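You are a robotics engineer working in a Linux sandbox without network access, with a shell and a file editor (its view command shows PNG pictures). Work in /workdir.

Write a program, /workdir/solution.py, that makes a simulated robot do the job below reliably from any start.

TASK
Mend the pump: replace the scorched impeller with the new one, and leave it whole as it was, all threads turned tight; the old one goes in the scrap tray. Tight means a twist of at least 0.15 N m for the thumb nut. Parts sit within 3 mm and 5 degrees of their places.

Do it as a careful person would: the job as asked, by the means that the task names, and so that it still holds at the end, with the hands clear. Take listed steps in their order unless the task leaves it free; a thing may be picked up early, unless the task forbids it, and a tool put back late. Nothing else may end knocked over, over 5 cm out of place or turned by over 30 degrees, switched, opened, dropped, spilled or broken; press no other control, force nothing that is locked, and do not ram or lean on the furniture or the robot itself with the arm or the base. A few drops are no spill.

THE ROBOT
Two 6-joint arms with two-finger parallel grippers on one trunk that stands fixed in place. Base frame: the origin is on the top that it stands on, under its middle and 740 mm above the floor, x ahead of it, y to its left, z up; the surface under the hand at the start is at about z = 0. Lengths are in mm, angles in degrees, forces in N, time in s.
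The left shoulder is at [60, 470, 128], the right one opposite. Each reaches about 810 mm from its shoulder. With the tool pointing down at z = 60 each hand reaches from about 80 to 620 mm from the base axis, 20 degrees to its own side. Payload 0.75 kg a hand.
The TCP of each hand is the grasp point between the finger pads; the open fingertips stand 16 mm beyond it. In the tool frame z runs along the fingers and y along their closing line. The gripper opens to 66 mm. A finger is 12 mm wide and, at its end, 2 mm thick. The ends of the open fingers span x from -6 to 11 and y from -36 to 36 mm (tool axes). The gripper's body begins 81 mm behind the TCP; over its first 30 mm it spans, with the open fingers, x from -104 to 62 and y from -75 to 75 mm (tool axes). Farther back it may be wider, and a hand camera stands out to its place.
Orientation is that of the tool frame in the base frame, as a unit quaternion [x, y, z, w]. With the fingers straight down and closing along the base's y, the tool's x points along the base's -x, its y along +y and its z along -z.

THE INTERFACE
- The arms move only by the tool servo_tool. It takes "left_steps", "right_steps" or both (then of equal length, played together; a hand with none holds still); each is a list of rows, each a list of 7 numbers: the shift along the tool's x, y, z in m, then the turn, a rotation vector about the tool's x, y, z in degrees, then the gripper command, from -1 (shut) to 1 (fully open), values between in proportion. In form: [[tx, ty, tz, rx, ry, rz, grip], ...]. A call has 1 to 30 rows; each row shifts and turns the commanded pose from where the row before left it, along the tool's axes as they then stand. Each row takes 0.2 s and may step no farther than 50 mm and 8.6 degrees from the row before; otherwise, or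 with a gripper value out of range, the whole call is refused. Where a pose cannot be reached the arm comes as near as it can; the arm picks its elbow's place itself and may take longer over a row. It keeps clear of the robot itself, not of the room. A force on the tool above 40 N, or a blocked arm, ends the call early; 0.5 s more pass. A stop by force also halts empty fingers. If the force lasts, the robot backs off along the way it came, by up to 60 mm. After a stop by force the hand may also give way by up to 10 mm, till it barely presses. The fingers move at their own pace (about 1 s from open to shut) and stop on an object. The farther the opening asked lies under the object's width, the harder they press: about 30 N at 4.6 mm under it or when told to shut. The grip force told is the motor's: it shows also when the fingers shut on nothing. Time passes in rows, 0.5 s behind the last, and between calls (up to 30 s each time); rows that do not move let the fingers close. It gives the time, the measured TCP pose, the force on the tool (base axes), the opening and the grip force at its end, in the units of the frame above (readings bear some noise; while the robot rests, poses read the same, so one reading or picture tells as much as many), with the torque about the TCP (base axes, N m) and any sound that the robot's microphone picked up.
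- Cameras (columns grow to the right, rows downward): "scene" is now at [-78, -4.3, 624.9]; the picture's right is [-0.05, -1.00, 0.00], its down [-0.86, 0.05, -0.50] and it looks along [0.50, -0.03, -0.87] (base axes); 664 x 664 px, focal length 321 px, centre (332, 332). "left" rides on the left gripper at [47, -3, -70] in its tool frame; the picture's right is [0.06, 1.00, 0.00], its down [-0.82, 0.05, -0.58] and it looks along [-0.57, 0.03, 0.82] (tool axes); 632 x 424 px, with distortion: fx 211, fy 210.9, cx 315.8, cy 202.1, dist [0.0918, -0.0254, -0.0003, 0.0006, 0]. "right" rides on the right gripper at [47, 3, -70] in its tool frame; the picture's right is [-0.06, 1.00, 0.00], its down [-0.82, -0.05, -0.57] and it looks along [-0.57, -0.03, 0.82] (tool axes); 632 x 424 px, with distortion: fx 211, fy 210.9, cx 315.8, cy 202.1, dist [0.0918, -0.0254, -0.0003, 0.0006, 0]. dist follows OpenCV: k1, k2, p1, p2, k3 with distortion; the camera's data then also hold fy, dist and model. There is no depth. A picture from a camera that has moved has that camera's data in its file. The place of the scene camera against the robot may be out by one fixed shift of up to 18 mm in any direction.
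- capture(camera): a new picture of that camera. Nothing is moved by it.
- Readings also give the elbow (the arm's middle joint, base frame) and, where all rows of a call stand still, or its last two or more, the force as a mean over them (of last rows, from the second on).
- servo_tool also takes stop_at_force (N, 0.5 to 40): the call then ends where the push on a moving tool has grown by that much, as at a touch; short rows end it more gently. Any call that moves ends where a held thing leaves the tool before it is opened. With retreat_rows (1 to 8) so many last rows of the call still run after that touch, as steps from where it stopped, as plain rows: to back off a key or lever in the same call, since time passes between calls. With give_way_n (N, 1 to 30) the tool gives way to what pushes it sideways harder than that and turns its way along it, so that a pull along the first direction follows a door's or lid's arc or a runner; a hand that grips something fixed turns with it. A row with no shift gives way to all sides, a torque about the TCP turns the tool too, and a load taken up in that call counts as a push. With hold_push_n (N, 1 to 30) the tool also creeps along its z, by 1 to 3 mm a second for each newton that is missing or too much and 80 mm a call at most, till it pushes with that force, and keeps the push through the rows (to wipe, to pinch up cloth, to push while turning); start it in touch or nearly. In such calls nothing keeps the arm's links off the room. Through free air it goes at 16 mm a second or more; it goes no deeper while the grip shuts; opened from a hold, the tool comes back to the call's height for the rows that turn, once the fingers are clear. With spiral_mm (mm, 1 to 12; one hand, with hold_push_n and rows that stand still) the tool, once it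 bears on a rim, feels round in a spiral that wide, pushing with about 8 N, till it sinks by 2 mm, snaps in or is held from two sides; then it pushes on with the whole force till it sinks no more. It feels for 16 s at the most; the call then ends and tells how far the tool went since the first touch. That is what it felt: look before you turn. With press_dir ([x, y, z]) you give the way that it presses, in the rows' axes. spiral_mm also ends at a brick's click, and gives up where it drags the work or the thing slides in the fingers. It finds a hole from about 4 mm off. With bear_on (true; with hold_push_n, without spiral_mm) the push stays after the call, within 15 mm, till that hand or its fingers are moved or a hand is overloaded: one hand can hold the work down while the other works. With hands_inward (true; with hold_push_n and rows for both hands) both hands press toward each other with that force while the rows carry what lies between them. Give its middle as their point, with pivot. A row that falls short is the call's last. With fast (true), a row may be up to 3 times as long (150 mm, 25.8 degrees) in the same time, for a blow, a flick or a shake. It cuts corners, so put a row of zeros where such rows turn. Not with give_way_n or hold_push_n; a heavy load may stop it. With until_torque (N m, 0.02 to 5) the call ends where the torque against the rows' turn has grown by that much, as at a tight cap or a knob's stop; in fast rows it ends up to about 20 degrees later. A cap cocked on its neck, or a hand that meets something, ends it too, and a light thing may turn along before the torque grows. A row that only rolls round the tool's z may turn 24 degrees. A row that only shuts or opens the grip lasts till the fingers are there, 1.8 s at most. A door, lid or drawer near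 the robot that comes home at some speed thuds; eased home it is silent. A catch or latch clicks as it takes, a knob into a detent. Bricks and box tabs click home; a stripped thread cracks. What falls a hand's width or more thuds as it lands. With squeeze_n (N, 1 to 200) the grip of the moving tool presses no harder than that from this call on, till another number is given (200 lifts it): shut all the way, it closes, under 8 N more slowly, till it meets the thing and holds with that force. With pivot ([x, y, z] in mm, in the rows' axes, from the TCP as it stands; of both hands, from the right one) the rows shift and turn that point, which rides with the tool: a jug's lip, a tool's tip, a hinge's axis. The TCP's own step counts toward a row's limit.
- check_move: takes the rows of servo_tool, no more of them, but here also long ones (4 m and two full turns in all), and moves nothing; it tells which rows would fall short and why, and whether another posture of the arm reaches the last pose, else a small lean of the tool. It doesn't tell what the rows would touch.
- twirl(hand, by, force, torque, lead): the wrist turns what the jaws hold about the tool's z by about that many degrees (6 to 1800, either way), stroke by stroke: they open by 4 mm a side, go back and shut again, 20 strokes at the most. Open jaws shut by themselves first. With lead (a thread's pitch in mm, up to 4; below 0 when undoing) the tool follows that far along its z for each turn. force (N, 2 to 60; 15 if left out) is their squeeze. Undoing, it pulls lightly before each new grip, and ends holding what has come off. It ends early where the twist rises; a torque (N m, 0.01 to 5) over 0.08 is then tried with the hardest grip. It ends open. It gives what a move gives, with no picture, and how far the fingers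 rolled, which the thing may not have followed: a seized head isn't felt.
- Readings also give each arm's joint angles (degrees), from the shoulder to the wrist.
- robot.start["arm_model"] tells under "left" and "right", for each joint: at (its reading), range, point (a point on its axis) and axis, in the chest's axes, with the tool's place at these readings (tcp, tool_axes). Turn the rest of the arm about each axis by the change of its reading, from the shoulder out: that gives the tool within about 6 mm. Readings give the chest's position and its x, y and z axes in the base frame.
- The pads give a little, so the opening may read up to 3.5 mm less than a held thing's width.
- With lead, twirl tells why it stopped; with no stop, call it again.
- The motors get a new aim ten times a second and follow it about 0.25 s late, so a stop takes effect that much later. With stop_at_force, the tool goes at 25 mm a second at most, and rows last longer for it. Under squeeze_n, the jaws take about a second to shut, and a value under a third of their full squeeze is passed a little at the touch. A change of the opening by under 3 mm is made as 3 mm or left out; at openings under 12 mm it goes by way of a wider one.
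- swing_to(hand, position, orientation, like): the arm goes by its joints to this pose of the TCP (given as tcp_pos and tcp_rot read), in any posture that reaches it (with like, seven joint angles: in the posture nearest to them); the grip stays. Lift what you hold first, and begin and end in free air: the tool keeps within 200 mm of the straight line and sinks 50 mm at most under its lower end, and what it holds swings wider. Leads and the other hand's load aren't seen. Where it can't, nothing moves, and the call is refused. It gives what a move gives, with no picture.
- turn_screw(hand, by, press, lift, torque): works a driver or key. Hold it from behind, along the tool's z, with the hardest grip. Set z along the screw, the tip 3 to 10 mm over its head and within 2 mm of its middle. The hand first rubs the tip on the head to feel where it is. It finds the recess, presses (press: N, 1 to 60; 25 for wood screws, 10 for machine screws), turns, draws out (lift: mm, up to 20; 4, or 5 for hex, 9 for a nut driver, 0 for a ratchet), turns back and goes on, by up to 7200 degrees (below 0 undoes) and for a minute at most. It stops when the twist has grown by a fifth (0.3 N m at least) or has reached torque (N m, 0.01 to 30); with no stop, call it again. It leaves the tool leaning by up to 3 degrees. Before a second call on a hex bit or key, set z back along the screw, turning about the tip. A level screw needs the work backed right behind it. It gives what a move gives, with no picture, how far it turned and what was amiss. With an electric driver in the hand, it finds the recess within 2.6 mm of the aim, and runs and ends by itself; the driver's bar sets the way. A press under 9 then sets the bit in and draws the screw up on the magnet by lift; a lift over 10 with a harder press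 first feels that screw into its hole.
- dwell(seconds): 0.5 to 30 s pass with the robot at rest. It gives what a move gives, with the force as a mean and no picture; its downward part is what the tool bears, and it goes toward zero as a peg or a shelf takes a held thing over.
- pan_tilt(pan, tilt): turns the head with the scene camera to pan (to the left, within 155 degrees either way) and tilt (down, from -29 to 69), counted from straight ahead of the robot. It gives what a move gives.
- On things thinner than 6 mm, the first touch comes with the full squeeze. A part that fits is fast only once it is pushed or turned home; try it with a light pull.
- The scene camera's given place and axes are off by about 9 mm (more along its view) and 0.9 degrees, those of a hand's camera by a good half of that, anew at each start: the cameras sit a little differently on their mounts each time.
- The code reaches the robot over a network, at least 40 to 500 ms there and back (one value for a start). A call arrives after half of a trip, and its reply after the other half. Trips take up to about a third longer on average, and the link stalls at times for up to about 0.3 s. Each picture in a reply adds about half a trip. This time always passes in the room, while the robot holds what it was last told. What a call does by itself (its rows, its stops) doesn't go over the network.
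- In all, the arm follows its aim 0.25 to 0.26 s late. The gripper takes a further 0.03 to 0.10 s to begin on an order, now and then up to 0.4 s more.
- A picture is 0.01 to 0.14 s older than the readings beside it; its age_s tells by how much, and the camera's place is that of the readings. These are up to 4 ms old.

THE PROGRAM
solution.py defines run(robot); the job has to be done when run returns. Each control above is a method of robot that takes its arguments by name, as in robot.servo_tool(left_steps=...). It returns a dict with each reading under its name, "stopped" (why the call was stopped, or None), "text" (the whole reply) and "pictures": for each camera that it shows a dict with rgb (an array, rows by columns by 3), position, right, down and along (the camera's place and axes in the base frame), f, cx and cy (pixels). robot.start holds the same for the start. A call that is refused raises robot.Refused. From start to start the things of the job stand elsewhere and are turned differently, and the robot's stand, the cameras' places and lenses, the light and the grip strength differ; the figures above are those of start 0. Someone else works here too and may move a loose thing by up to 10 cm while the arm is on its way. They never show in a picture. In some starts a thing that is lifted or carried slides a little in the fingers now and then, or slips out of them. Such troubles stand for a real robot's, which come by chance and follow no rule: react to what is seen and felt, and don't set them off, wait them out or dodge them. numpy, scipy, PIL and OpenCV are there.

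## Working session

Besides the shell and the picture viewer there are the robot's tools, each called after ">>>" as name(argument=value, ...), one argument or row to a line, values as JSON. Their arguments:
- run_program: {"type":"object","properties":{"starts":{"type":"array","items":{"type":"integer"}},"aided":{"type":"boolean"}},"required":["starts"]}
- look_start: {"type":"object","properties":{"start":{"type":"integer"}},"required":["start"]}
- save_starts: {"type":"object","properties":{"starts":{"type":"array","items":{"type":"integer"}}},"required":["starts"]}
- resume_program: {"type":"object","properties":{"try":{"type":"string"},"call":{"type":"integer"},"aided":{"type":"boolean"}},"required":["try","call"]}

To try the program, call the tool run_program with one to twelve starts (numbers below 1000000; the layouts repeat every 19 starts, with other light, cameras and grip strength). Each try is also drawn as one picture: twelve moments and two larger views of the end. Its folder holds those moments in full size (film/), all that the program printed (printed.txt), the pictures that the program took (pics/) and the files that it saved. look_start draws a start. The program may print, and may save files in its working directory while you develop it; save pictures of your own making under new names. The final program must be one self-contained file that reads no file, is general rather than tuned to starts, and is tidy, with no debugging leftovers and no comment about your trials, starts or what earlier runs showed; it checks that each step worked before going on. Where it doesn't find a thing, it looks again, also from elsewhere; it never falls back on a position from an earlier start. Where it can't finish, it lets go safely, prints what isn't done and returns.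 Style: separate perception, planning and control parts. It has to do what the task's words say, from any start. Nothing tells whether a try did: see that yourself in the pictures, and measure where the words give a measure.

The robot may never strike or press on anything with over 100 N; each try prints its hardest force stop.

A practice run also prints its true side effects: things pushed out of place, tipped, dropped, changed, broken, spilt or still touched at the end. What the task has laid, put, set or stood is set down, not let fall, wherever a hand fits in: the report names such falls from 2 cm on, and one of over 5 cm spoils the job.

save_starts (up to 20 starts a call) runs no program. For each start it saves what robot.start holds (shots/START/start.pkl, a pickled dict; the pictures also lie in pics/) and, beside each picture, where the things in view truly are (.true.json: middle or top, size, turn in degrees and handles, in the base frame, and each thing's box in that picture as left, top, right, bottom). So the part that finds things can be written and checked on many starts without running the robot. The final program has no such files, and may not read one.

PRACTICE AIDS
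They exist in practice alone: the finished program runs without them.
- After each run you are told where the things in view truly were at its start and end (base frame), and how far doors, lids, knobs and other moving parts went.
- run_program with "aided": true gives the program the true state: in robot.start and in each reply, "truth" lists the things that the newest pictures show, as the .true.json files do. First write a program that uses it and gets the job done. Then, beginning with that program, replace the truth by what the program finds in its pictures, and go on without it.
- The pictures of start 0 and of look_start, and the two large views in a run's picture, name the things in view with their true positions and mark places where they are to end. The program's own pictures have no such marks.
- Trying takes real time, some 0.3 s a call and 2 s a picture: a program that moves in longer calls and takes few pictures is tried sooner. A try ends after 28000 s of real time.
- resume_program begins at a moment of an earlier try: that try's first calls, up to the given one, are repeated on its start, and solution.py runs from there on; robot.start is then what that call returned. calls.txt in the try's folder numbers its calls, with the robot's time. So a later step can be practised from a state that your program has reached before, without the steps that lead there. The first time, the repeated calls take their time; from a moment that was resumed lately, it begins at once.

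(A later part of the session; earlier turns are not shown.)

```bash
    radius: float = 0
    half: tuple = (0, 0)

    def distances(self, points):
        beyond = abs(apply(inv(upright(self.pose)), points)[:, :2]) - self.half
        return np.hypot(*np.maximum(beyond, 0).T) + np.minimum(beyond.max(1), 0) - self.radius


@dataclass
class World:
    """What is known of the bench."""
    pump: np.ndarray = None
    mat: np.ndarray = None
    mat_half: np.ndarray = None
    nuts: list = field(default_factory=lambda: [Thing(NUT, seat) for seat in NUT_SEATS])
    housing: Thing = field(default_factory=lambda: Thing(HOUSING, HOUSING_SEAT))
    old: Thing = field(default_factory=lambda: Thing(OLD_IMPELLER, IMPELLER_SEAT))
    new: Thing = field(default_factory=lambda: Thing(NEW_IMPELLER))
    tray: Thing = field(default_factory=lambda: Thing(TRAY))

    @property
    def things(self):
        return [*self.nuts, self.housing, self.old, self.new, self.tray]

    def pose_of(self, thing):
        return thing.pose if thing.seat is None else self.pump @ thing.seat

    def inset(self, point):
        """How far the point lies inside the mat."""
        return (self.mat_half - abs(apply(inv(self.mat), point)[:2])).min()

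    def pump_shape(self, unsure=None):
        """The motor with all that sits on it; the edges of the unsure thing are left out."""
        shape = Shape().join(MOTOR, at())
        for thing in self.things:
            if thing.seat is not None:
                shape.join(thing.part.shape, thing.seat, edges=thing is not unsure)
        return shape

    def blocks(self, *ignored):
        blocks = [Block(self.pump, 25, half=(55, 70)), Block(self.pump @ at(y=-30), 58, half=(24, 30)),
                  Block(self.pump, 89, 36), *(Block(self.pump @ at(*stud), 123, 9) for stud in STUDS)]
        for thing in self.things:
            pose = self.pose_of(thing)
            if pose is None or thing in ignored:
                continue
            top = pose[2, 3] + thing.part.height
            if thing.part is HOUSING:
                blocks += [Block(pose, top, 14), Block(pose, top - 29, 56),
                           Block(pose @ at(x=-50), top - 32, half=(18, 10))]
            elif thing.part is TRAY:
                blocks.append(Block(pose, top, half=(60, 48)))
            else:
                blocks.append(Block(pose, top + tilt_of(pose) / 3, thing.part.radius))
        return blocks

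    def walls(self):
        """What the hand cannot pass over: the robot's mast and whatever stands behind the mat."""
        return [Block(at(), 2000, 45), Block(self.mat @ at(x=self.mat_half[0] + 135), 2000, half=(100, 900))]


def tool_at(height, yaw):
    """The tool pointing down, with its fingertips at this height."""
    return at(z=height + TIP, yaw=yaw) @ np.diag([-1., 1, -1, 1])


def gripper_points(gap):
    """Points on the outside of the gripper, in the tool's frame."""
    points = []
    for back in range(0, 97, 8):
        width, thickness = min(6 + .38 * back, 28), min(2 + .43 * back, 27)
        points += itertools.product((-width, 0, width), np.outer((1, -1), (gap / 2, gap / 2 + thickness)).ravel(),
                                    [TIP - back])
    points += itertools.product((-25, 0, 25), np.linspace(-77, 77, 11), [-80])
    points += itertools.product((38, 50, 62), (-10, 10), [-72])
    points += itertools.product(np.linspace(-115, -45, 6), (-30, -10, 10, 30), (-100, -150))
    return np.vstack([points, circle(45, 12) + [0, 0, -200]])


def hand_points(hand):
    points = gripper_points(hand.gap)
    if hand.load:
        points = np.vstack([points, apply(hand.hold, np.vstack(hand.load.part.shape.hulls))])
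    return points


def clearance(points, blocks):
    return min(np.maximum(block.distances(points), points[:, 2] - block.top).min() for block in blocks)


def lift_needed(points, blocks, margin=18, floor=40):
    lifts = [floor - points[:, 2].min()]
    for block in blocks:
        over = block.distances(points) < margin + 6
        if over.any():
            lifts.append(block.top + margin - points[over, 2].min())
    return max(lifts)


def plan_way(hand, goal, blocks):
    """Poses that lead to the goal over all blocks, and no higher than that takes."""
    poses, points = [hand.pose, *hand.route(goal)], hand_points(hand)
    lowest = min(hand.pose[2, 3], goal[2, 3])
    heights = np.array([max(lowest, T[2, 3] + lift_needed(apply(T, points), blocks)) for T in poses])
    heights[[0, -1]] = np.maximum(heights[[0, -1]], [hand.pose[2, 3], goal[2, 3]])
    steps = np.arange(len(poses))
    heights = (heights - 22 * abs(steps[:, None] - steps)).max(1)
    way = [raised(T, z - T[2, 3]) for T, z in zip(poses, heights)]
    rise = between(hand.pose, way[0], 12, 7) if heights[0] > hand.pose[2, 3] + 1 else []
    drop = between(way[-1], goal, 12, 7) if heights[-1] > goal[2, 3] + 1 else []
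    return rise + way[1:] + drop


def pick_pose(hand, options, points, blocks, lift):
    """Of the tool's poses, the one to take: within reach, clear of all blocks and with little roll.

    It has to be within reach when raised by lift, too. Gives its index, or None.
    """
    def cost(T):
        room = min(clearance(apply(raised(T, h), points), blocks) for h in (0, lift))
        return 30 * max(0, 18 - room) + hand.roll_to(T) / 3 + 3 * max(0, 25 - hand.spare(T)[5])

    usable = [i for i, T in enumerate(options) if hand.reaches(T, raised(T, lift))]
    return min(usable, key=lambda i: cost(options[i]), default=None)


def hover_lift(part):
    """How far over its grip the hand stands to look at a part."""
    return part.height - part.hold + 32


def plan_grip(hand, world, thing):
    """The tool's pose in the thing's frame for gripping it, or None."""
    part, pose = thing.part, world.pose_of(thing)
    grips = [tool_at(part.hold, yaw) for yaw in part.grips]
    slopes = [abs((pose @ grip)[2, 1]) for grip in grips]
    grips = [grip for grip, slope in zip(grips, slopes) if slope < min(slopes) + .1]
    blocks = world.walls() + ([] if thing.seat is not None else world.blocks(thing))
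    best = pick_pose(hand, [pose @ grip for grip in grips], gripper_points(part.opening), blocks, hover_lift(part))
    return None if best is None else grips[best]


def plan_put(hand, places, blocks, lift):
    """Of the places for the hand's load, the one to take, or None."""
    best = pick_pose(hand, [T @ inv(hand.hold) for T in places], gripper_points(hand.load.part.opening), blocks, lift)
    return None if best is None else places[best]


def turns_of(pose, step):
    return [pose @ at(yaw=yaw) for yaw in range(0, 360, step)]


def ease(hand, poses):
    """How easily the hand gets to the poses of its TCP, pointing down: the least joint reserve."""
    return min(hand.spare(make(tool_at(0, 0)[:3, :3], T[:3, 3]))[:5].min() for T in poses)


def plan_parking(world, thing, hands, seen_clutter):
    """A free spot on the mat, near the pump and within easy reach of all these hands."""
    part = thing.part
    grid = np.mgrid[-world.mat_half[0]:world.mat_half[0]:10, -world.mat_half[1]:world.mat_half[1]:10]
    spots = apply(world.mat, np.pad(grid.reshape(2, -1).T, ((0, 0), (0, 1))))
    inset = np.array([world.inset(spot) for spot in spots]) - part.radius
    room = np.min([block.distances(spots) for block in world.blocks(thing)], 0) - part.radius
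    from_pump = np.hypot(*(spots - world.pump[:3, 3])[:, :2].T)
    cost = from_pump + 20 * np.maximum(0, 50 - inset) + 20 * np.maximum(0, 42 - room)
    cost += 20 * np.maximum(0, 150 - from_pump)
    if len(seen_clutter):
        tidy = cKDTree(seen_clutter).query(spots[:, :2])[0] - part.radius
        cost += 10 * np.maximum(0, 20 - tidy)
    for i in np.argsort(cost):
        spot = at(*spots[i])
        over = [raised(spot, part.hold + TIP + h) for h in (0, 90)]
        if inset[i] > 10 and room[i] > 15 and all(ease(hand, over) > 20 for hand in hands):
            return spot
    raise Trouble(f'there is no free spot for the {part.name}')


E
sed -i 's/^from scipy.spatial.transform import Rotation/from scipy.spatial import cKDTree\nfrom scipy.spatial.transform import Rotation/' src/1_geometry.py
cat > src/6_job.py <<'E'
# ========================================================================================= the job

ROUGH, FINE, EXACT = (1., 1.5, 1.2, 2.), (.55, .8, .8, 1.), (.35, 1.2, .7, .5)
STROKE = 96             # the roll of one stroke on a nut
TIGHT = .25             # N m beyond the wrist's friction


class Bench:
    """Finds, takes, carries and puts things, and keeps the world up to date."""

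    def __init__(self, robot):
        self.robot, self.world = robot, World()
        self.hands = [Hand(robot, 'left'), Hand(robot, 'right')]
        self.scene_shift = np.zeros(3)

    # ---- getting about

    def travel(self, hand, goal, *ignored):
        hand.follow(plan_way(hand, goal, self.world.blocks(hand.load, *ignored)))

    def rest(self, hand):
        if hand.parked:
            return
        side = 1 if hand.side == 'left' else -1
        goal = at(270, 390 * side) @ tool_at(230, 0)
        if self.world.pump is None:
            hand.move(goal)
        else:
            self.travel(hand, goal)
        hand.parked = True

    def engage(self, hand):
        """Clears the bench for this hand. Before its first work it is calibrated on the pump."""
        for other in self.hands:
            if other is not hand:
                self.rest(other)
        if not hand.calibrated:
            self.calibrate(hand)
            self.hover_over_pump(hand)

    def calibrate(self, hand):
        for roll in (0, 50, -100):
            if roll:
                hand.move(hand.pose @ at(yaw=roll))
            hand.calibrate()
            if hand.calibrated:
                return
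        raise Trouble(f'the {hand.side} camera does not make out its fingers')

    def hover_over_pump(self, hand):
        """Looks at the pump from above, from several sides if need be, and corrects the hand by it."""
        top = max(block.top for block in self.world.blocks())
        views = [at(*self.world.pump[:2, 3]) @ tool_at(top + height, yaw)
                 for height in (45, 25) for yaw in range(0, 360, 60)]
        for view in sorted(filter(hand.reaches, views), key=lambda T: hand.roll_to(T) - 2 * T[2, 3])[:4]:
            self.travel(hand, view)
            if self.fix(hand, hand.look(), leeway=70):
                return
        raise Trouble('the pump is not seen from above')

    # ---- seeing

    def scene(self):
        view = View(self.robot.capture(camera='scene')['pictures']['scene'])
        view.pose = shifted(view.pose, self.scene_shift)
        return view

    def head_turns(self):
        """Scene views, one after the other, each with the head turned elsewhere."""
        yield self.scene()
        for pan, tilt in ((0, 58), (25, 55), (-25, 55), (0, 58)):
            self.robot.pan_tilt(pan=pan, tilt=tilt)
            yield self.scene()

    def survey(self):
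        """Finds mat, pump, tray and new impeller, and gives the hand that suits the pump best."""
        world = self.world
        for hand in self.hands:
            self.rest(hand)
        for view in self.head_turns():
            mat = find_mat(view)
            if mat:
                world.mat, world.mat_half = mat
                pump = find_pump(view, world.pump_shape(), lambda point: world.inset(point) > 0)
                if pump.holds(.5, 60):
                    break
        else:
            raise Trouble('the pump is not found')
        world.pump = at(*pump.pose[:2, 3], 0, yaw_of(pump.pose))
        hand = max(self.hands, key=lambda h: ease(h, [raised(world.pump @ seat, 70) for seat in NUT_SEATS]))
        self.engage(hand)
        world.pump = shifted(world.pump, -hand.shift * [1, 1, 0])
        hand.shift = hand.shift * [0, 0, 1]
        self.scene_shift = world.pump[:3, 3] - pump.pose[:3, 3]
        view.pose = shifted(view.pose, self.scene_shift)
        world.mat, world.mat_half = find_mat(view)
        for thing in (world.tray, world.new):
            thing.pose = next(iter(self.candidates(view, thing)), None)
        return hand

    def fix(self, hand, view, unsure=None, leeway=0):
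        """Corrects the hand's pose, and the view's, by the pump in the view."""
        shape, pump = self.world.pump_shape(unsure), self.world.pump
        fit = track_pump(view, shape, pump, leeway)
        if not leeway and not fit.holds(.6, 40):
            fit = best_of([fit, track_pump(view, shape, pump, 30)])
        if fit.holds(.5, 30):
            hand.correct(pump @ inv(fit.pose) @ hand.pose)
            view.pose = hand.pose @ hand.mount
        return fit.holds(.5, 30)

    def see_pump(self, hand, unsure=None, leeway=0):
        view = self.see_load(hand) if hand.load else hand.look()
        if not self.fix(hand, view, unsure, leeway):
            raise Mishap('the pump is not seen clearly')
        return view

    def see_load(self, hand):
        """Measures how the load sits in the fingers. Gives the view, with the load masked."""
        view, part = hand.look(), hand.load.part
        fit = track_part(view, part, hand.load_pose, (2, 3, 3, 3))
        if not fit.holds(.65):
            fit = best_of([fit, track_part(view, part, hand.load_pose, (6, 6, 15, 15), leeway=20)])
        if not fit.holds(.45):
            raise Mishap(f'the {part.name} is not seen in the fingers')
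        hand.hold = inv(hand.pose) @ fit.pose
        view.hide(part.shape, fit.pose)
        return view

    def candidates(self, view, thing):
        """Where the view shows the thing's colour and no other known thing is; the likeliest first."""
        world = self.world
        others = [world.pose_of(other) for other in world.things if other is not thing and other.part is thing.part]
        for other in world.things:
            if other.seat is not None:
                view.hide(other.part.shape, world.pose_of(other))
        view.hide(MOTOR, world.pump)
        places = [T for T in colour_places(view, thing.part) if world.inset(T[:3, 3]) > -130
                  and all(pose is None or apart(T, pose) > 20 for pose in others)]
        last = world.pump if thing.pose is None else thing.pose
        return sorted(places, key=lambda T: apart(T, last) - 2 * min(0, world.inset(T[:3, 3])))

    def spot(self, hand, thing):
        """Looks for a loose thing from where the hand is, and notes its pose if it is found."""
        view, part = self.see_load(hand) if hand.load else hand.look(), thing.part
        seen = view.hidden.copy()
        places = self.candidates(view, thing)[:3]
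        view.hidden = seen
        for place in places:
            fit = find_part(view, part, place)
            if fit.holds(.55, 20) and colour_share(view, part, fit.pose) > .4:
                thing.pose = fit.pose
                return True
        return False

    def search(self, thing):
        """Finds a thing that is not where it was: by the scene camera, then from above."""
        world = self.world
        for hand in self.hands:
            if not hand.load:
                self.rest(hand)
        last = world.pump if thing.pose is None else thing.pose
        grid = [world.mat @ at(x, y) for x in (-160, -40, 80) for y in range(-300, 301, 150)]
        places = self.candidates(self.scene(), thing)[:3] + sorted(grid, key=lambda T: apart(T, last))
        for place in places:
            hand = next((h for h in self.hands if h.load), None) or max(self.hands, key=lambda h: ease(h, [place]))
            self.engage(hand)
            views = [at(*place[:2, 3]) @ tool_at(MAT_Z + thing.part.height + 70, yaw) for yaw in range(0, 360, 45)]
            blocks = world.blocks(hand.load)
            views = [raised(T, max(0, lift_needed(apply(T, hand_points(hand)), blocks))) for T in views]
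            best = pick_pose(hand, views, hand_points(hand), world.walls(), 0)
            if best is not None:
                self.travel(hand, views[best])
                if self.spot(hand, thing):
                    return
        raise Trouble(f'the {thing.part.name} is not found')

    # ---- taking and putting

    def close_in(self, hand, thing, grip, watch):
        """Brings the open fingers round the thing; watch() looks and updates what is known."""
        part = thing.part
        for back, tolerance in ((min(part.height - part.hold + 6, 30), ROUGH), (0, FINE)):
            def goal():
                return self.world.pose_of(thing) @ raised(grip, back)

            hand.move(goal(), step=4)
            for _ in range(4):
                hand.settle(goal(), tolerance)
                watch()
                if within(offset(hand.pose, goal()), 2 * np.array(tolerance)):
                    break
            else:
                raise Mishap(f'the fingers do not get round the {part.name}')

    def shut_on(self, hand, thing):
        hand.grip(0)
        if abs(hand.gap - thing.part.gap) > 3:
            raise Mishap(f'the fingers shut to {hand.gap} mm on the {thing.part.name}')

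    def carry(self, hand, thing):
        """Notes that the thing is in the fingers."""
        hand.load, hand.hold = thing, inv(hand.pose) @ self.world.pose_of(thing)
        thing.seat = thing.pose = None

    def reach_on_pump(self, hand, thing, grip):
        self.engage(hand)
        hand.grip(thing.part.opening)
        self.travel(hand, raised(self.world.pose_of(thing) @ grip, hover_lift(thing.part)))
        self.see_pump(hand, leeway=40)

    def pick_up(self, thing, preferred):
        """Takes a loose thing from the bench, with the preferred hand if it can. Gives the hand."""
        world, part = self.world, thing.part
        if thing.pose is None:
            self.search(thing)
        for _ in range(8):
            for hand in sorted(self.hands, key=lambda h: h is not preferred):
                grip = plan_grip(hand, world, thing)
                if grip is not None:
                    break
            else:
                raise Trouble(f'the {part.name} is out of reach')
            self.engage(hand)
            if hand.gap_order != part.opening:
                hand.grip(part.opening)
            self.travel(hand, thing.pose @ raised(grip, hover_lift(part)), thing)
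            if not self.spot(hand, thing):
                self.search(thing)
                continue
            grip = plan_grip(hand, world, thing)
            if grip is not None and within(offset(hand.pose, thing.pose @ raised(grip, hover_lift(part))), (12, 15, 8, 20)):
                break
        else:
            raise Mishap(f'the {part.name} does not stay put')

        def watch():
            view = hand.look()
            fit = levelled(view, part, track_part(view, part, thing.pose, (4, 4, 4, 5), leeway=10))
            if not fit.holds(.5):
                raise Mishap(f'the {part.name} is no longer between the fingers')
            thing.pose = fit.pose

        self.close_in(hand, thing, grip, watch)
        self.shut_on(hand, thing)
        self.carry(hand, thing)
        hand.move(raised(hand.pose, 30), step=6)
        self.see_load(hand)
        return hand

    def fetch(self, thing, hands):
        """Gets a loose thing into one of these hands, by way of the other hand if it is out of reach."""
        for _ in range(3):
            hand = next((h for h in self.hands if h.load is thing), None) or self.pick_up(thing, hands[0])
            if hand in hands:
                return hand
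            self.park(hand, self.hands)
        raise Trouble(f'the {thing.part.name} cannot be handed over')

    def set_down(self, hand, place):
        """Lowers the load onto the level place till it bears, lets go and rises."""
        thing, part = hand.load, hand.load.part
        hand.move(raised(place, 12) @ inv(hand.hold), step=5)
        free = [hand.force[2]]
        while hand.load_pose[2, 3] > place[2, 3] - 25 and len(free) < 20:
            if hand.push([0, 0, -2.5]) < 1.5 and hand.force[2] > np.median(free) + 3:
                break
            free.append(min(hand.force[2], np.median(free) + 2))
        else:
            raise Mishap(f'the {part.name} finds nothing to stand on')
        if hand.load_pose[2, 3] > place[2, 3] + 10:
            raise Mishap(f'something lies where the {part.name} is to go')
        thing.pose = hand.load_pose
        hand.release(part.opening)
        hand.move(raised(hand.pose, hover_lift(part)), step=6)
        if not self.spot(hand, thing):
            raise Mishap(f'the {part.name} is not seen where it was put')

    def park(self, hand, hands):
        """Puts the load on a free spot of the mat that these hands reach."""
        world, thing = self.world, hand.load
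        spot = plan_parking(world, thing, hands, clutter(self.scene()))
        place = plan_put(hand, turns_of(spot, 30), world.blocks(thing) + world.walls(), 60)
        if place is None:
            raise Trouble(f'the {thing.part.name} cannot be put down')
        self.travel(hand, raised(place, 32) @ inv(hand.hold))
        self.see_load(hand)
        self.set_down(hand, place)

    def insert(self, hand, seat, depth, force):
        """Lowers the load over its seat till it bears with this force, at most depth over the seat.

        The pictures guide it all the way. Gives whether it was heard to snap in.
        """
        part, goal = hand.load.part, self.world.pump @ seat

        def error():
            self.see_pump(hand)
            return offset(goal, hand.load_pose)

        def over(height):
            return raised(goal, height) @ inv(hand.hold)

        self.travel(hand, over(part.entry + 20))
        self.see_pump(hand, leeway=40)
        hand.move(over(part.entry + 8), step=3)
        error()
        for _ in range(5):
            hand.settle(over(part.entry + 3), EXACT)
            miss = error()
            if np.hypot(*miss[:2]) < .5:
                break
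        hand.move(over(part.entry - 1), step=1.5, free=False)
        for _ in range(40):
            miss = error()
            home = miss[2] < depth
            if 'snap' in hand.heard or home and hand.force[2] > force:
                return 'snap' in hand.heard
            if not home and hand.force[2] > 11:
                break
            give = .25 * (hand.force[:2] - np.clip(hand.force[:2], -4, 4))
            hand.push([*(give - .5 * miss[:2]), -3])
        raise Mishap(f'the {part.name} sticks {miss[2]:.1f} mm over its seat')

    def comes_up(self, hand, by=7):
        """Whether what the fingers grip follows a light pull."""
        before = hand.pose
        hand.move(raised(before, by), step=2, free=False)
        return hand.pose[2, 3] - before[2, 3] > by / 2

    def recover(self):
        """After a mishap: frees the fingers and rises."""
        for hand in self.hands:
            if hand.parked:
                continue
            if not hand.load:
                hand.release(min(max(hand.gap + 10, hand.gap_order), hand.OPEN))
            for lift in (45, 25):
                if hand.reaches(raised(hand.pose, lift)):
                    hand.move(raised(hand.pose, lift), step=4, free=False)
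                    break


class Repair(Bench):
    """The steps of the repair. Each starts from the world as it is, so that it can be repeated."""

    worker = None

    def steps(self):
        world = self.world
        return [('find the pump', self.begin),
                *((f'take off nut {i + 1}', self.take_off_nut, nut) for i, nut in enumerate(world.nuts)),
                ('take off the housing', self.take_off_housing),
                ('put the scorched impeller in the tray', self.scrap_old_impeller),
                ('fit the new impeller', self.fit_new_impeller),
                ('put the housing back', self.fit_housing),
                *((f'tighten nut {i + 1}', self.fit_nut, nut, NUT_SEATS[i]) for i, nut in enumerate(world.nuts)),
                ('check the pump', self.inspect)]

    def attempt(self, step, *arguments, tries=6):
        for remaining in reversed(range(tries)):
            try:
                return step(*arguments)
            except Mishap as mishap:
                if not remaining:
                    raise
                print(f'{mishap}; trying again')
                try:
                    self.recover()
                except Mishap as second:
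                    print(second)

    def begin(self):
        self.worker = self.survey()

    def hands_for(self, *poses):
        """The hands that can work at these poses, the one that does so most easily first."""
        poses = [raised(T, TIP + 50) for T in poses]
        hands = sorted(self.hands, key=lambda hand: -ease(hand, poses))
        return [hand for hand in hands if ease(hand, poses) > 8]

    def put_aside(self, hand, thing):
        if hand.load is thing:
            self.park(hand, [hand])
        elif not self.spot(hand, thing):
            self.search(thing)

    # ---- nuts

    def nut_grip(self, hand, seat, way):
        """The grip at the start of a stroke (way: 1 tightens, -1 undoes), in the nut's frame."""
        middle = max((0, 180), key=lambda yaw: hand.spare(self.world.pump @ seat @ tool_at(NUT.hold, yaw))[5])
        return tool_at(NUT.hold, middle + way * STROKE / 2)

    def watch_nut(self, hand, nut):
        """Measures the nut's height over its seat."""
        view = self.see_pump(hand, unsure=nut)
        fit = best_of(track_part(view, NUT, raised(self.world.pose_of(nut), h), (.5, 3, 1, 1)) for h in (-2, 0, 2))
        if not fit.holds(.5):
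            raise Mishap('the nut is not seen on its stud')
        nut.seat = raised(nut.seat, (inv(self.world.pump) @ fit.pose)[2, 3] - nut.seat[2, 3])
        return nut.seat[2, 3] - NUT_SEATS[0][2, 3]

    def stay_over(self, hand, nut, grip):
        height = self.watch_nut(hand, nut)
        goal = self.world.pose_of(nut) @ grip
        if abs(offset(hand.pose, goal)[5]) > 5:
            hand.move(goal)
        if not within(offset(hand.pose, goal), (1.3, 1.8, 2, 5)):
            hand.settle(goal, (.8, 1.2, 1.2, 2))
        return height

    @staticmethod
    def stroke(way, rate=24):
        """The rows of one stroke on a nut and those of the way back with open fingers."""
        ahead = [(0, 0)] + [(way * rate, 0)] * (STROKE // rate) + [(0, 0)]
        back = [(0, NUT.opening)] + [(-way * 24, NUT.opening)] * (STROKE // 24) + [(0, NUT.opening)]
        return ahead, back

    def take_off_nut(self, nut):
        hand = self.worker
        if nut.seat is not None:
            grip = self.nut_grip(hand, nut.seat, -1)
            self.reach_on_pump(hand, nut, grip)
            self.close_in(hand, nut, grip, lambda: self.watch_nut(hand, nut))
            heights = []
            for _ in range(24):
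                hand.roll(2 * sum(self.stroke(-1), []))
                heights.append(self.stay_over(hand, nut, grip))
                stalled = len(heights) > 3 and heights[-1] < heights[-3] + .3
                if heights[-1] > THREAD_LENGTH - .3 or stalled:
                    hand.settle(self.world.pose_of(nut) @ grip, FINE)
                    self.shut_on(hand, nut)
                    before = hand.pose
                    if self.comes_up(hand):
                        break
                    hand.release(NUT.opening)
            else:
                raise Trouble('a nut does not come off')
            nut.seat = raised(nut.seat, hand.pose[2, 3] - before[2, 3])
            self.carry(hand, nut)
            hand.move(raised(hand.pose, 12), step=2)
            self.see_load(hand)
        self.put_aside(hand, nut)

    def fit_nut(self, nut, seat):
        hand = self.worker
        grip = self.nut_grip(hand, seat, 1)
        if nut.seat is None:
            self.fetch(nut, [hand])
            hand.hold = hand.hold @ at(yaw=yaw_of(inv(hand.hold) @ inv(grip)))
            self.insert(hand, seat, depth=NUT.entry - 2, force=4.5)
            hand.load, nut.seat = None, raised(seat, THREAD_LENGTH)
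            hand.roll(sum(self.stroke(1), []))
            hand.relax()
        else:
            self.reach_on_pump(hand, nut, grip)
            self.close_in(hand, nut, grip, lambda: self.watch_nut(hand, nut))
        friction = []
        for _ in range(45):
            height = self.stay_over(hand, nut, grip)
            if height > 2:
                hand.roll(2 * sum(self.stroke(1), []))
                continue
            ahead, back = self.stroke(1, rate=8)
            if hand.roll(ahead, until_torque=.15):
                friction.append(hand.twist)
                hand.roll(back)
                continue
            tight = self.tighten(hand, TIGHT + np.clip(np.median(friction or [0]), .04, .1))
            hand.release(NUT.opening)
            if tight:
                break
        else:
            raise Trouble('a nut does not run down its thread')
        if self.watch_nut(hand, nut) > 1.5:
            raise Trouble('a nut binds over its seat')
        hand.move(raised(hand.pose, hover_lift(NUT)), step=5)

    @staticmethod
    def tighten(hand, twist):
        for _ in range(12):
            hand.roll([(3, 0)])
            if hand.twist > twist:
                return True
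        return False

    # ---- housing

    def take_off_housing(self):
        hand, housing = self.worker, self.world.housing
        if housing.seat is not None:
            self.grip_on_pump(hand, housing)
            self.draw_off(hand, housing)
        self.put_aside(hand, housing)

    def grip_on_pump(self, hand, thing):
        grip = plan_grip(hand, self.world, thing)
        if grip is None:
            raise Trouble(f'the {thing.part.name} is out of reach')
        self.reach_on_pump(hand, thing, grip)
        self.close_in(hand, thing, grip, lambda: self.see_pump(hand))
        self.shut_on(hand, thing)

    def draw_off(self, hand, thing):
        """Pulls the gripped thing straight up till it is clear of the studs."""
        start, part = hand.pose, thing.part
        if not self.comes_up(hand):
            for _ in range(16):
                give = .25 * (hand.force[:2] - np.clip(hand.force[:2], -3, 3))
                hand.push([*give, 3.5])
                if hand.pose[2, 3] > start[2, 3] + 4 or hand.force[2] < -33:
                    break
        if hand.pose[2, 3] < start[2, 3] + 3 or abs(hand.gap - part.gap) > 3:
            raise Mishap(f'the {part.name} does not come off')
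        seat = thing.seat
        thing.seat = raised(seat, hand.pose[2, 3] - start[2, 3])
        self.carry(hand, thing)
        hand.hold = inv(start) @ self.world.pump @ seat
        hand.move(raised(start, 128 - seat[2, 3]), step=2.5)
        self.see_load(hand)

    def fit_housing(self):
        world = self.world
        hand = self.fetch(world.housing, [self.worker])
        self.insert(hand, HOUSING_SEAT, depth=2, force=9)
        self.leave_on_pump(hand, HOUSING_SEAT)

    def leave_on_pump(self, hand, seat):
        """Lets go of the load and checks that it sits on its seat."""
        thing, part = hand.load, hand.load.part
        hand.release(part.opening)
        thing.seat = seat
        hand.move(raised(hand.pose, hover_lift(part)), step=3)
        view = self.see_pump(hand, unsure=thing)
        fit = track_part(view, part, self.world.pose_of(thing), (2, 3, 3, 3))
        if not fit.holds(.5) or not within(offset(fit.pose, self.world.pose_of(thing)), (2, 2.2, 3.5, 4.5)):
            raise Mishap(f'the {part.name} does not sit on its seat')

    # ---- impellers

    def scrap_old_impeller(self):
        world, old, tray = self.world, self.world.old, self.world.tray
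        if tray.pose is None:
            self.search(tray)
        if old.seat is not None:
            at_pump = self.hands_for(world.pose_of(old))
            hand = next((h for h in at_pump if h in self.hands_for(tray.pose)), self.worker)
            self.grip_on_pump(hand, old)
            self.draw_off(hand, old)
        for _ in range(5):
            hand = self.fetch(old, self.hands_for(tray.pose))
            floor = raised(upright(tray.pose), TRAY_FLOOR)
            place = plan_put(hand, turns_of(floor, 90), world.blocks(old, tray) + world.walls(), 50)
            if place is None:
                raise Trouble('the tray is out of reach')
            self.travel(hand, raised(place, 45) @ inv(hand.hold))
            if not self.see_tray(hand):
                self.search(tray)
            elif apart(tray.pose, place) < 20:
                self.set_down(hand, shifted(place, tray.pose[:3, 3] + [0, 0, TRAY_FLOOR] - place[:3, 3]))
                if apart(old.pose, tray.pose) < 35:
                    return
        raise Mishap('the scorched impeller is not in the tray')

    def see_tray(self, hand):
        view, tray = self.see_load(hand), self.world.tray
        fit = track_part(view, TRAY, upright(tray.pose), (15, 4, .5, 6), leeway=40)
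        if fit.holds(.5, 15) and colour_share(view, TRAY, fit.pose) > .7:
            tray.pose = upright(fit.pose)
            return True
        return False

    def fit_new_impeller(self):
        world, new = self.world, self.world.new
        hand = self.fetch(new, self.hands_for(world.pump @ IMPELLER_SEAT))
        place = plan_put(hand, turns_of(world.pump @ IMPELLER_SEAT, 90), world.walls(), 50)
        if place is None:
            raise Trouble('the shaft is out of reach')
        seat = inv(world.pump) @ place
        if not self.insert(hand, seat, depth=4, force=30) and self.comes_up(hand, 5):
            raise Mishap('the new impeller has not snapped on')
        self.leave_on_pump(hand, seat)

    def inspect(self):
        self.hover_over_pump(self.worker)

    def leave(self):
        """Puts down whatever is still held and takes the hands clear."""
        for hand in self.hands:
            try:
                if hand.load:
                    self.park(hand, [hand])
                if not hand.parked:
                    self.recover()
                    self.rest(hand)
            except Trouble as trouble:
                print(f'the {hand.side} hand is not clear: {trouble}')


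def run(robot):
    repair = Repair(robot)
    steps = repair.steps()
    try:
        while steps:
            repair.attempt(*steps[0][1:])
            steps.pop(0)
        print('The pump is mended.')
    except Trouble as trouble:
        print(f'Giving up: {trouble}. Not done: {"; ".join(step[0] for step in steps)}.')
    repair.leave()
E
cat > devrun.py <<'E'


# ---------------------------------------------------------------- dev harness
import pickle, glob, sys, time, traceback
np.set_printoptions(precision=2, suppress=True, linewidth=200)
LOG, CALLS = [], []
TRACE = open('trace.txt', 'w')
class Rec:
    def __init__(s, robot): s._r = robot; s.n = 0; s.t = 0; s.start = robot.start; s.Refused = robot.Refused; s.truth = None
    def __getattr__(s, name):
        if name.startswith('_'): raise AttributeError(name)
        def f(**k):
            r = getattr(s._r, name)(**k); s.n += 1; s.t = r.get('t', s.t)
            CALLS.append((s.n, name, k, {a: b for a, b in r.items() if a not in ('pictures', 'truth')}))
            if name == 'capture':
                p = dict(r['pictures'][k['camera']]); p['rgb'] = cv2.imencode('.png', p['rgb'])[1]
                LOG.append(dict(n=s.n, cam=k['camera'], pic=p, truth=r.get('truth'), fits=[], where=where()))
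                s.truth = r.get('truth')
            extra = [l for l in r['text'].split('\n') if l and not l.startswith(('left', 'right', 'chest', 'head', 't:'))]
            if name == 'servo_tool' and (extra or r['stopped']): say('REPLY', r['stopped'], extra)
            return r
        return f
ROBOT = None
def where():
    return '>'.join(f.name for f in traceback.extract_stack() if f.filename == where.__code__.co_filename and f.name not in ('where', 'f', 'run', 'attempt', 'w', '<lambda>', 'look', 'devmain'))
def say(*a): print(f'[{ROBOT.n} t{ROBOT.t:.0f} p{len(LOG) - 1}]', *a, file=TRACE, flush=True)
def six(T): return np.r_[T[:3, 3], np.degrees(rotvec(T[:3, :3]))]
def spy(owner, name, before=None, after=None):
    g = owner[name] if isinstance(owner, dict) else getattr(owner, name)
    static = not isinstance(owner, dict) and isinstance(owner.__dict__.get(name), staticmethod)
    def w(*a, **k):
        b = before(*a, **k) if before else None
        r = g(*a, **k)
        if after: after(r, b, *a, **k)
        return r
    if isinstance(owner, dict): owner[name] = w
    else: setattr(owner, name, staticmethod(w) if static else w)
def logfit(kind, view, fit, name, ref=None, shape=None):
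    if LOG and fit.pose is not None:
        LOG[-1]['fits'].append(dict(kind=kind, name=name, cam=view.pose.copy(), pose=fit.pose, ref=ref, share=fit.share, count=fit.count, pix=outline(view, shape, fit.pose)[1].astype(np.float32)))
    say('   ', kind, name, round(fit.share, 2), fit.count, '' if fit.pose is None else offset(ref, fit.pose) if ref is not None else six(fit.pose))
G = globals()
spy(G, 'track_pump', after=lambda r, b, v, s, p, leeway=0: logfit('pump', v, r, leeway, p, s))
spy(G, 'track_part', after=lambda r, b, v, part, p, *a, **k: logfit('track', v, r, part.name, p, part.shape))
spy(G, 'find_part', after=lambda r, b, v, part, p: logfit('find', v, r, part.name, None, part.shape))
spy(G, 'find_pump', after=lambda r, b, v, s, *a: logfit('findpump', v, r, '', None, s))
spy(G, 'colour_share', after=lambda r, b, *a: say('    colour', round(r, 2)))
spy(G, 'find_fingers', after=lambda r, b, *a: say('fingers', round(r.share, 2), six(r.pose)))
spy(G, 'plan_parking', after=lambda r, b, *a: say('parking', r[:3, 3]))
def hs(h): return f'{h.side[0]} tip {apply(h.pose, [0, 0, TIP])} F{h.force} gap {h.gap}'
def lookafter(v, b, h, **k): LOG[-1].update(pose=h.pose, mount=h.mount, gap=h.gap, hold=h.hold if h.load else None, q=h.q)
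spy(Hand, 'look', after=lookafter)
spy(Hand, 'settle', before=lambda h, *a, **k: ROBOT.n, after=lambda r, b, h, T, *a, **k: say('  settle', ROBOT.n - b, offset(T, h.pose), h.force))
spy(Hand, 'follow', after=lambda r, b, h, P, *a, **k: say('  follow', len(P), hs(h), 'err', offset(P[-1], h.pose)[:3], 'j', np.degrees(h.q).round()))
spy(Hand, 'push', after=lambda r, b, h, d: say('  push', np.array(d), hs(h)))
spy(Hand, 'roll', after=lambda r, b, h, s, **k: say('  roll', len(s), s[-1], r, 'twist', h.twist, hs(h)))
spy(Repair, 'watch_nut', after=lambda r, b, *a: say('  nut height', round(r, 2)))
spy(Bench, 'see_pump', after=lambda r, b, s, h, *a, **k: h.load and say('  load', (inv(s.world.pump) @ h.load_pose)[:3, 3], 'tilt', round(tilt_of(h.load_pose), 1)))
for n in ('engage', 'search', 'pick_up', 'park', 'set_down', 'insert', 'close_in', 'draw_off', 'recover', 'leave_on_pump', 'rest'):
    spy(Repair if n in Repair.__dict__ else Bench, n, before=lambda *a, n=n, **k: say(n.upper()))
_print = print
def print(*a, **k):
    _print(*a, **k)
    if 'file' not in k: say('PRINT', *a); _print(f'   (call {ROBOT.n}, pic {len(LOG) - 1})')
CONST = {k: v for k, v in G.items() if isinstance(v, Part)}
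def freeze(v, memo):
    if isinstance(v, Rec): return ('@robot',)
    if isinstance(v, Part): return ('@const', [k for k in CONST if CONST[k] is v][0])
    if isinstance(v, list): return [freeze(x, memo) for x in v]
    if type(v).__name__ in ('Repair', 'World', 'Thing', 'Hand', 'Arm'):
        if id(v) in memo: return ('@ref', id(v))
        memo.add(id(v)); return ('@obj', type(v).__name__, id(v), {k: freeze(x, memo) for k, x in v.__dict__.items()})
    return v
def thaw(v, memo):
    if isinstance(v, list): return [thaw(x, memo) for x in v]
    if isinstance(v, tuple) and v and isinstance(v[0], str):
        if v[0] == '@robot': return ROBOT
        if v[0] == '@const': return CONST[v[1]]
        if v[0] == '@ref': return memo[v[1]]
        if v[0] == '@obj':
            o = memo[v[2]] = object.__new__(G[v[1]]); o.__dict__.update({k: thaw(x, memo) for k, x in v[3].items()}); return o
    return v
def truth_line():
    return '; '.join(f"{t['name'][-9:]} {t['centre']} y{t['yaw']} t{t['tilt']}" for t in ROBOT.truth or [] if 'centre' in t and t['name'] not in ('pump leaflet', 'pump job board'))
def run(robot):
    global ROBOT
    ROBOT = Rec(robot); first = 0; t0 = time.time()
    if RESUME:
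        first = RESUME[1]; ROBOT.n, state = pickle.load(open(glob.glob(f'/workdir/runs/{RESUME[0]}*/cp{first}.pkl')[0], 'rb')); repair = thaw(state, {})
    else: repair = Repair(ROBOT)
    try:
        for i, step in enumerate(repair.steps()[:LAST]):
            if i < first: continue
            pickle.dump((ROBOT.n, freeze(repair, set())), open(f'cp{i}.pkl', 'wb'))
            say('=====', i, step[0], truth_line()); _print(i, step[0], 'call', ROBOT.n, end=' | ')
            repair.attempt(*step[1:], tries=TRIES)
        pickle.dump((ROBOT.n, freeze(repair, set())), open(f'cp{i + 1}.pkl', 'wb'))
        print('DONE', ROBOT.t, round(time.time() - t0))
    except Trouble as e:
        print('GIVING UP', e); say(traceback.format_exc())
    finally:
        pickle.dump(LOG, open('log.pkl', 'wb')); pickle.dump(CALLS, open('calls.pkl', 'wb'))
    if LEAVE: repair.leave()
E
echo "RESUME, LAST, TRIES, LEAVE = None, 2, 2, False" > cfg.py; ./mk.sh devrun.py cfg.py; python -m pyflakes prog.py 2>/dev/null; python -c "import prog"
```

```text
(no output)
```

>>> run_program(
  starts=[0,2],
  aided=true,
)

```text
start 0: the program ran to its end; ended at 149 s after 86 calls; force stops 0; side effects: none; picture: runs/020_start0/film.png
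truly, at the start (base frame, mm): pump housing middle [273.0, 20.0, 113.0], turned -90.0 degrees; new impeller middle [230.0, 237.0, 20.0], turned 24.0 degrees; thumb nut middle [327.0, 20.0, 118.0], turned -90.0 degrees; thumb nut middle [259.0, 64.0, 118.0], turned -90.0 degrees; thumb nut middle [259.0, -23.0, 118.0], turned -90.0 degrees; scorched impeller middle [279.0, 20.0, 98.0], turned -90.0 degrees; pump scrap top [281.0, -195.0, 15.0], turned -90.0 degrees; pump motor middle [280.0, 20.0, 67.0], turned -90.0 degrees; scrap tray middle [281.0, -195.0, 25.0], turned -90.0 degrees; pump job board middle [341.0, 20.0, 17.0], turned -90.0 degrees; pump leaflet middle [611.0, -250.0, 133.0], turned -90.0 degrees
truly, at the end (base frame, mm): pump housing middle [275.0, 22.0, 113.0], turned -88.0 degrees; new impeller middle [230.0, 237.0, 20.0], turned 24.0 degrees; thumb nut middle [352.0, 155.0, 18.0], turned 36.0 degrees; thumb nut middle [259.0, 65.0, 118.0], turned -88.0 degrees; thumb nut middle [262.0, -22.0, 118.0], turned -88.0 degrees; pump scrap top [281.0, -195.0, 15.0], turned -90.0 degrees; pump job board middle [341.0, 20.0, 17.0], turned -90.0 degrees; pump motor middle [282.0, 22.0, 67.0], turned -88.0 degrees; scrap tray middle [281.0, -195.0, 25.0], turned -90.0 degrees; pump leaflet middle [611.0, -250.0, 133.0], turned -90.0 degrees
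0 find the pump call 0 | 1 take off nut 1 call 11 | DONE 148.9 168
   (call 86, pic 23)

start 2: the program ran to its end; ended at 141 s after 74 calls; force stops 0; side effects: none; picture: runs/020_start2/film.png
truly, at the start (base frame, mm): pump housing middle [273.0, -130.0, 113.0], turned -90.0 degrees; new impeller middle [191.0, 83.0, 20.0], turned 159.0 degrees; thumb nut middle [327.0, -130.0, 118.0], turned -90.0 degrees; thumb nut middle [259.0, -87.0, 118.0], turned -90.0 degrees; thumb nut middle [259.0, -174.0, 118.0], turned -90.0 degrees; pump scrap top [281.0, -345.0, 15.0], turned -90.0 degrees; scrap tray middle [281.0, -345.0, 25.0], turned -90.0 degrees; pump leaflet middle [611.0, -400.0, 133.0], turned -90.0 degrees; pump motor middle [280.0, -130.0, 67.0], turned -90.0 degrees; pump job board middle [341.0, -130.0, 17.0], turned -90.0 degrees
truly, at the end (base frame, mm): pump housing middle [273.0, -130.0, 113.0], turned -90.0 degrees; new impeller middle [191.0, 83.0, 20.0], turned 159.0 degrees; thumb nut middle [385.0, -26.0, 18.0], turned 148.0 degrees; thumb nut middle [259.0, -87.0, 118.0], turned -90.0 degrees; thumb nut middle [259.0, -174.0, 118.0], turned -90.0 degrees; pump scrap top [281.0, -345.0, 15.0], turned -90.0 degrees; pump job board middle [341.0, -130.0, 17.0], turned -90.0 degrees; pump motor middle [280.0, -130.0, 67.0], turned -90.0 degrees; scrap tray middle [281.0, -345.0, 25.0], turned -90.0 degrees; pump leaflet middle [611.0, -400.0, 133.0], turned -90.0 degrees
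0 find the pump call 0 | 1 take off nut 1 call 11 | DONE 141.1 168
   (call 74, pic 24)
```

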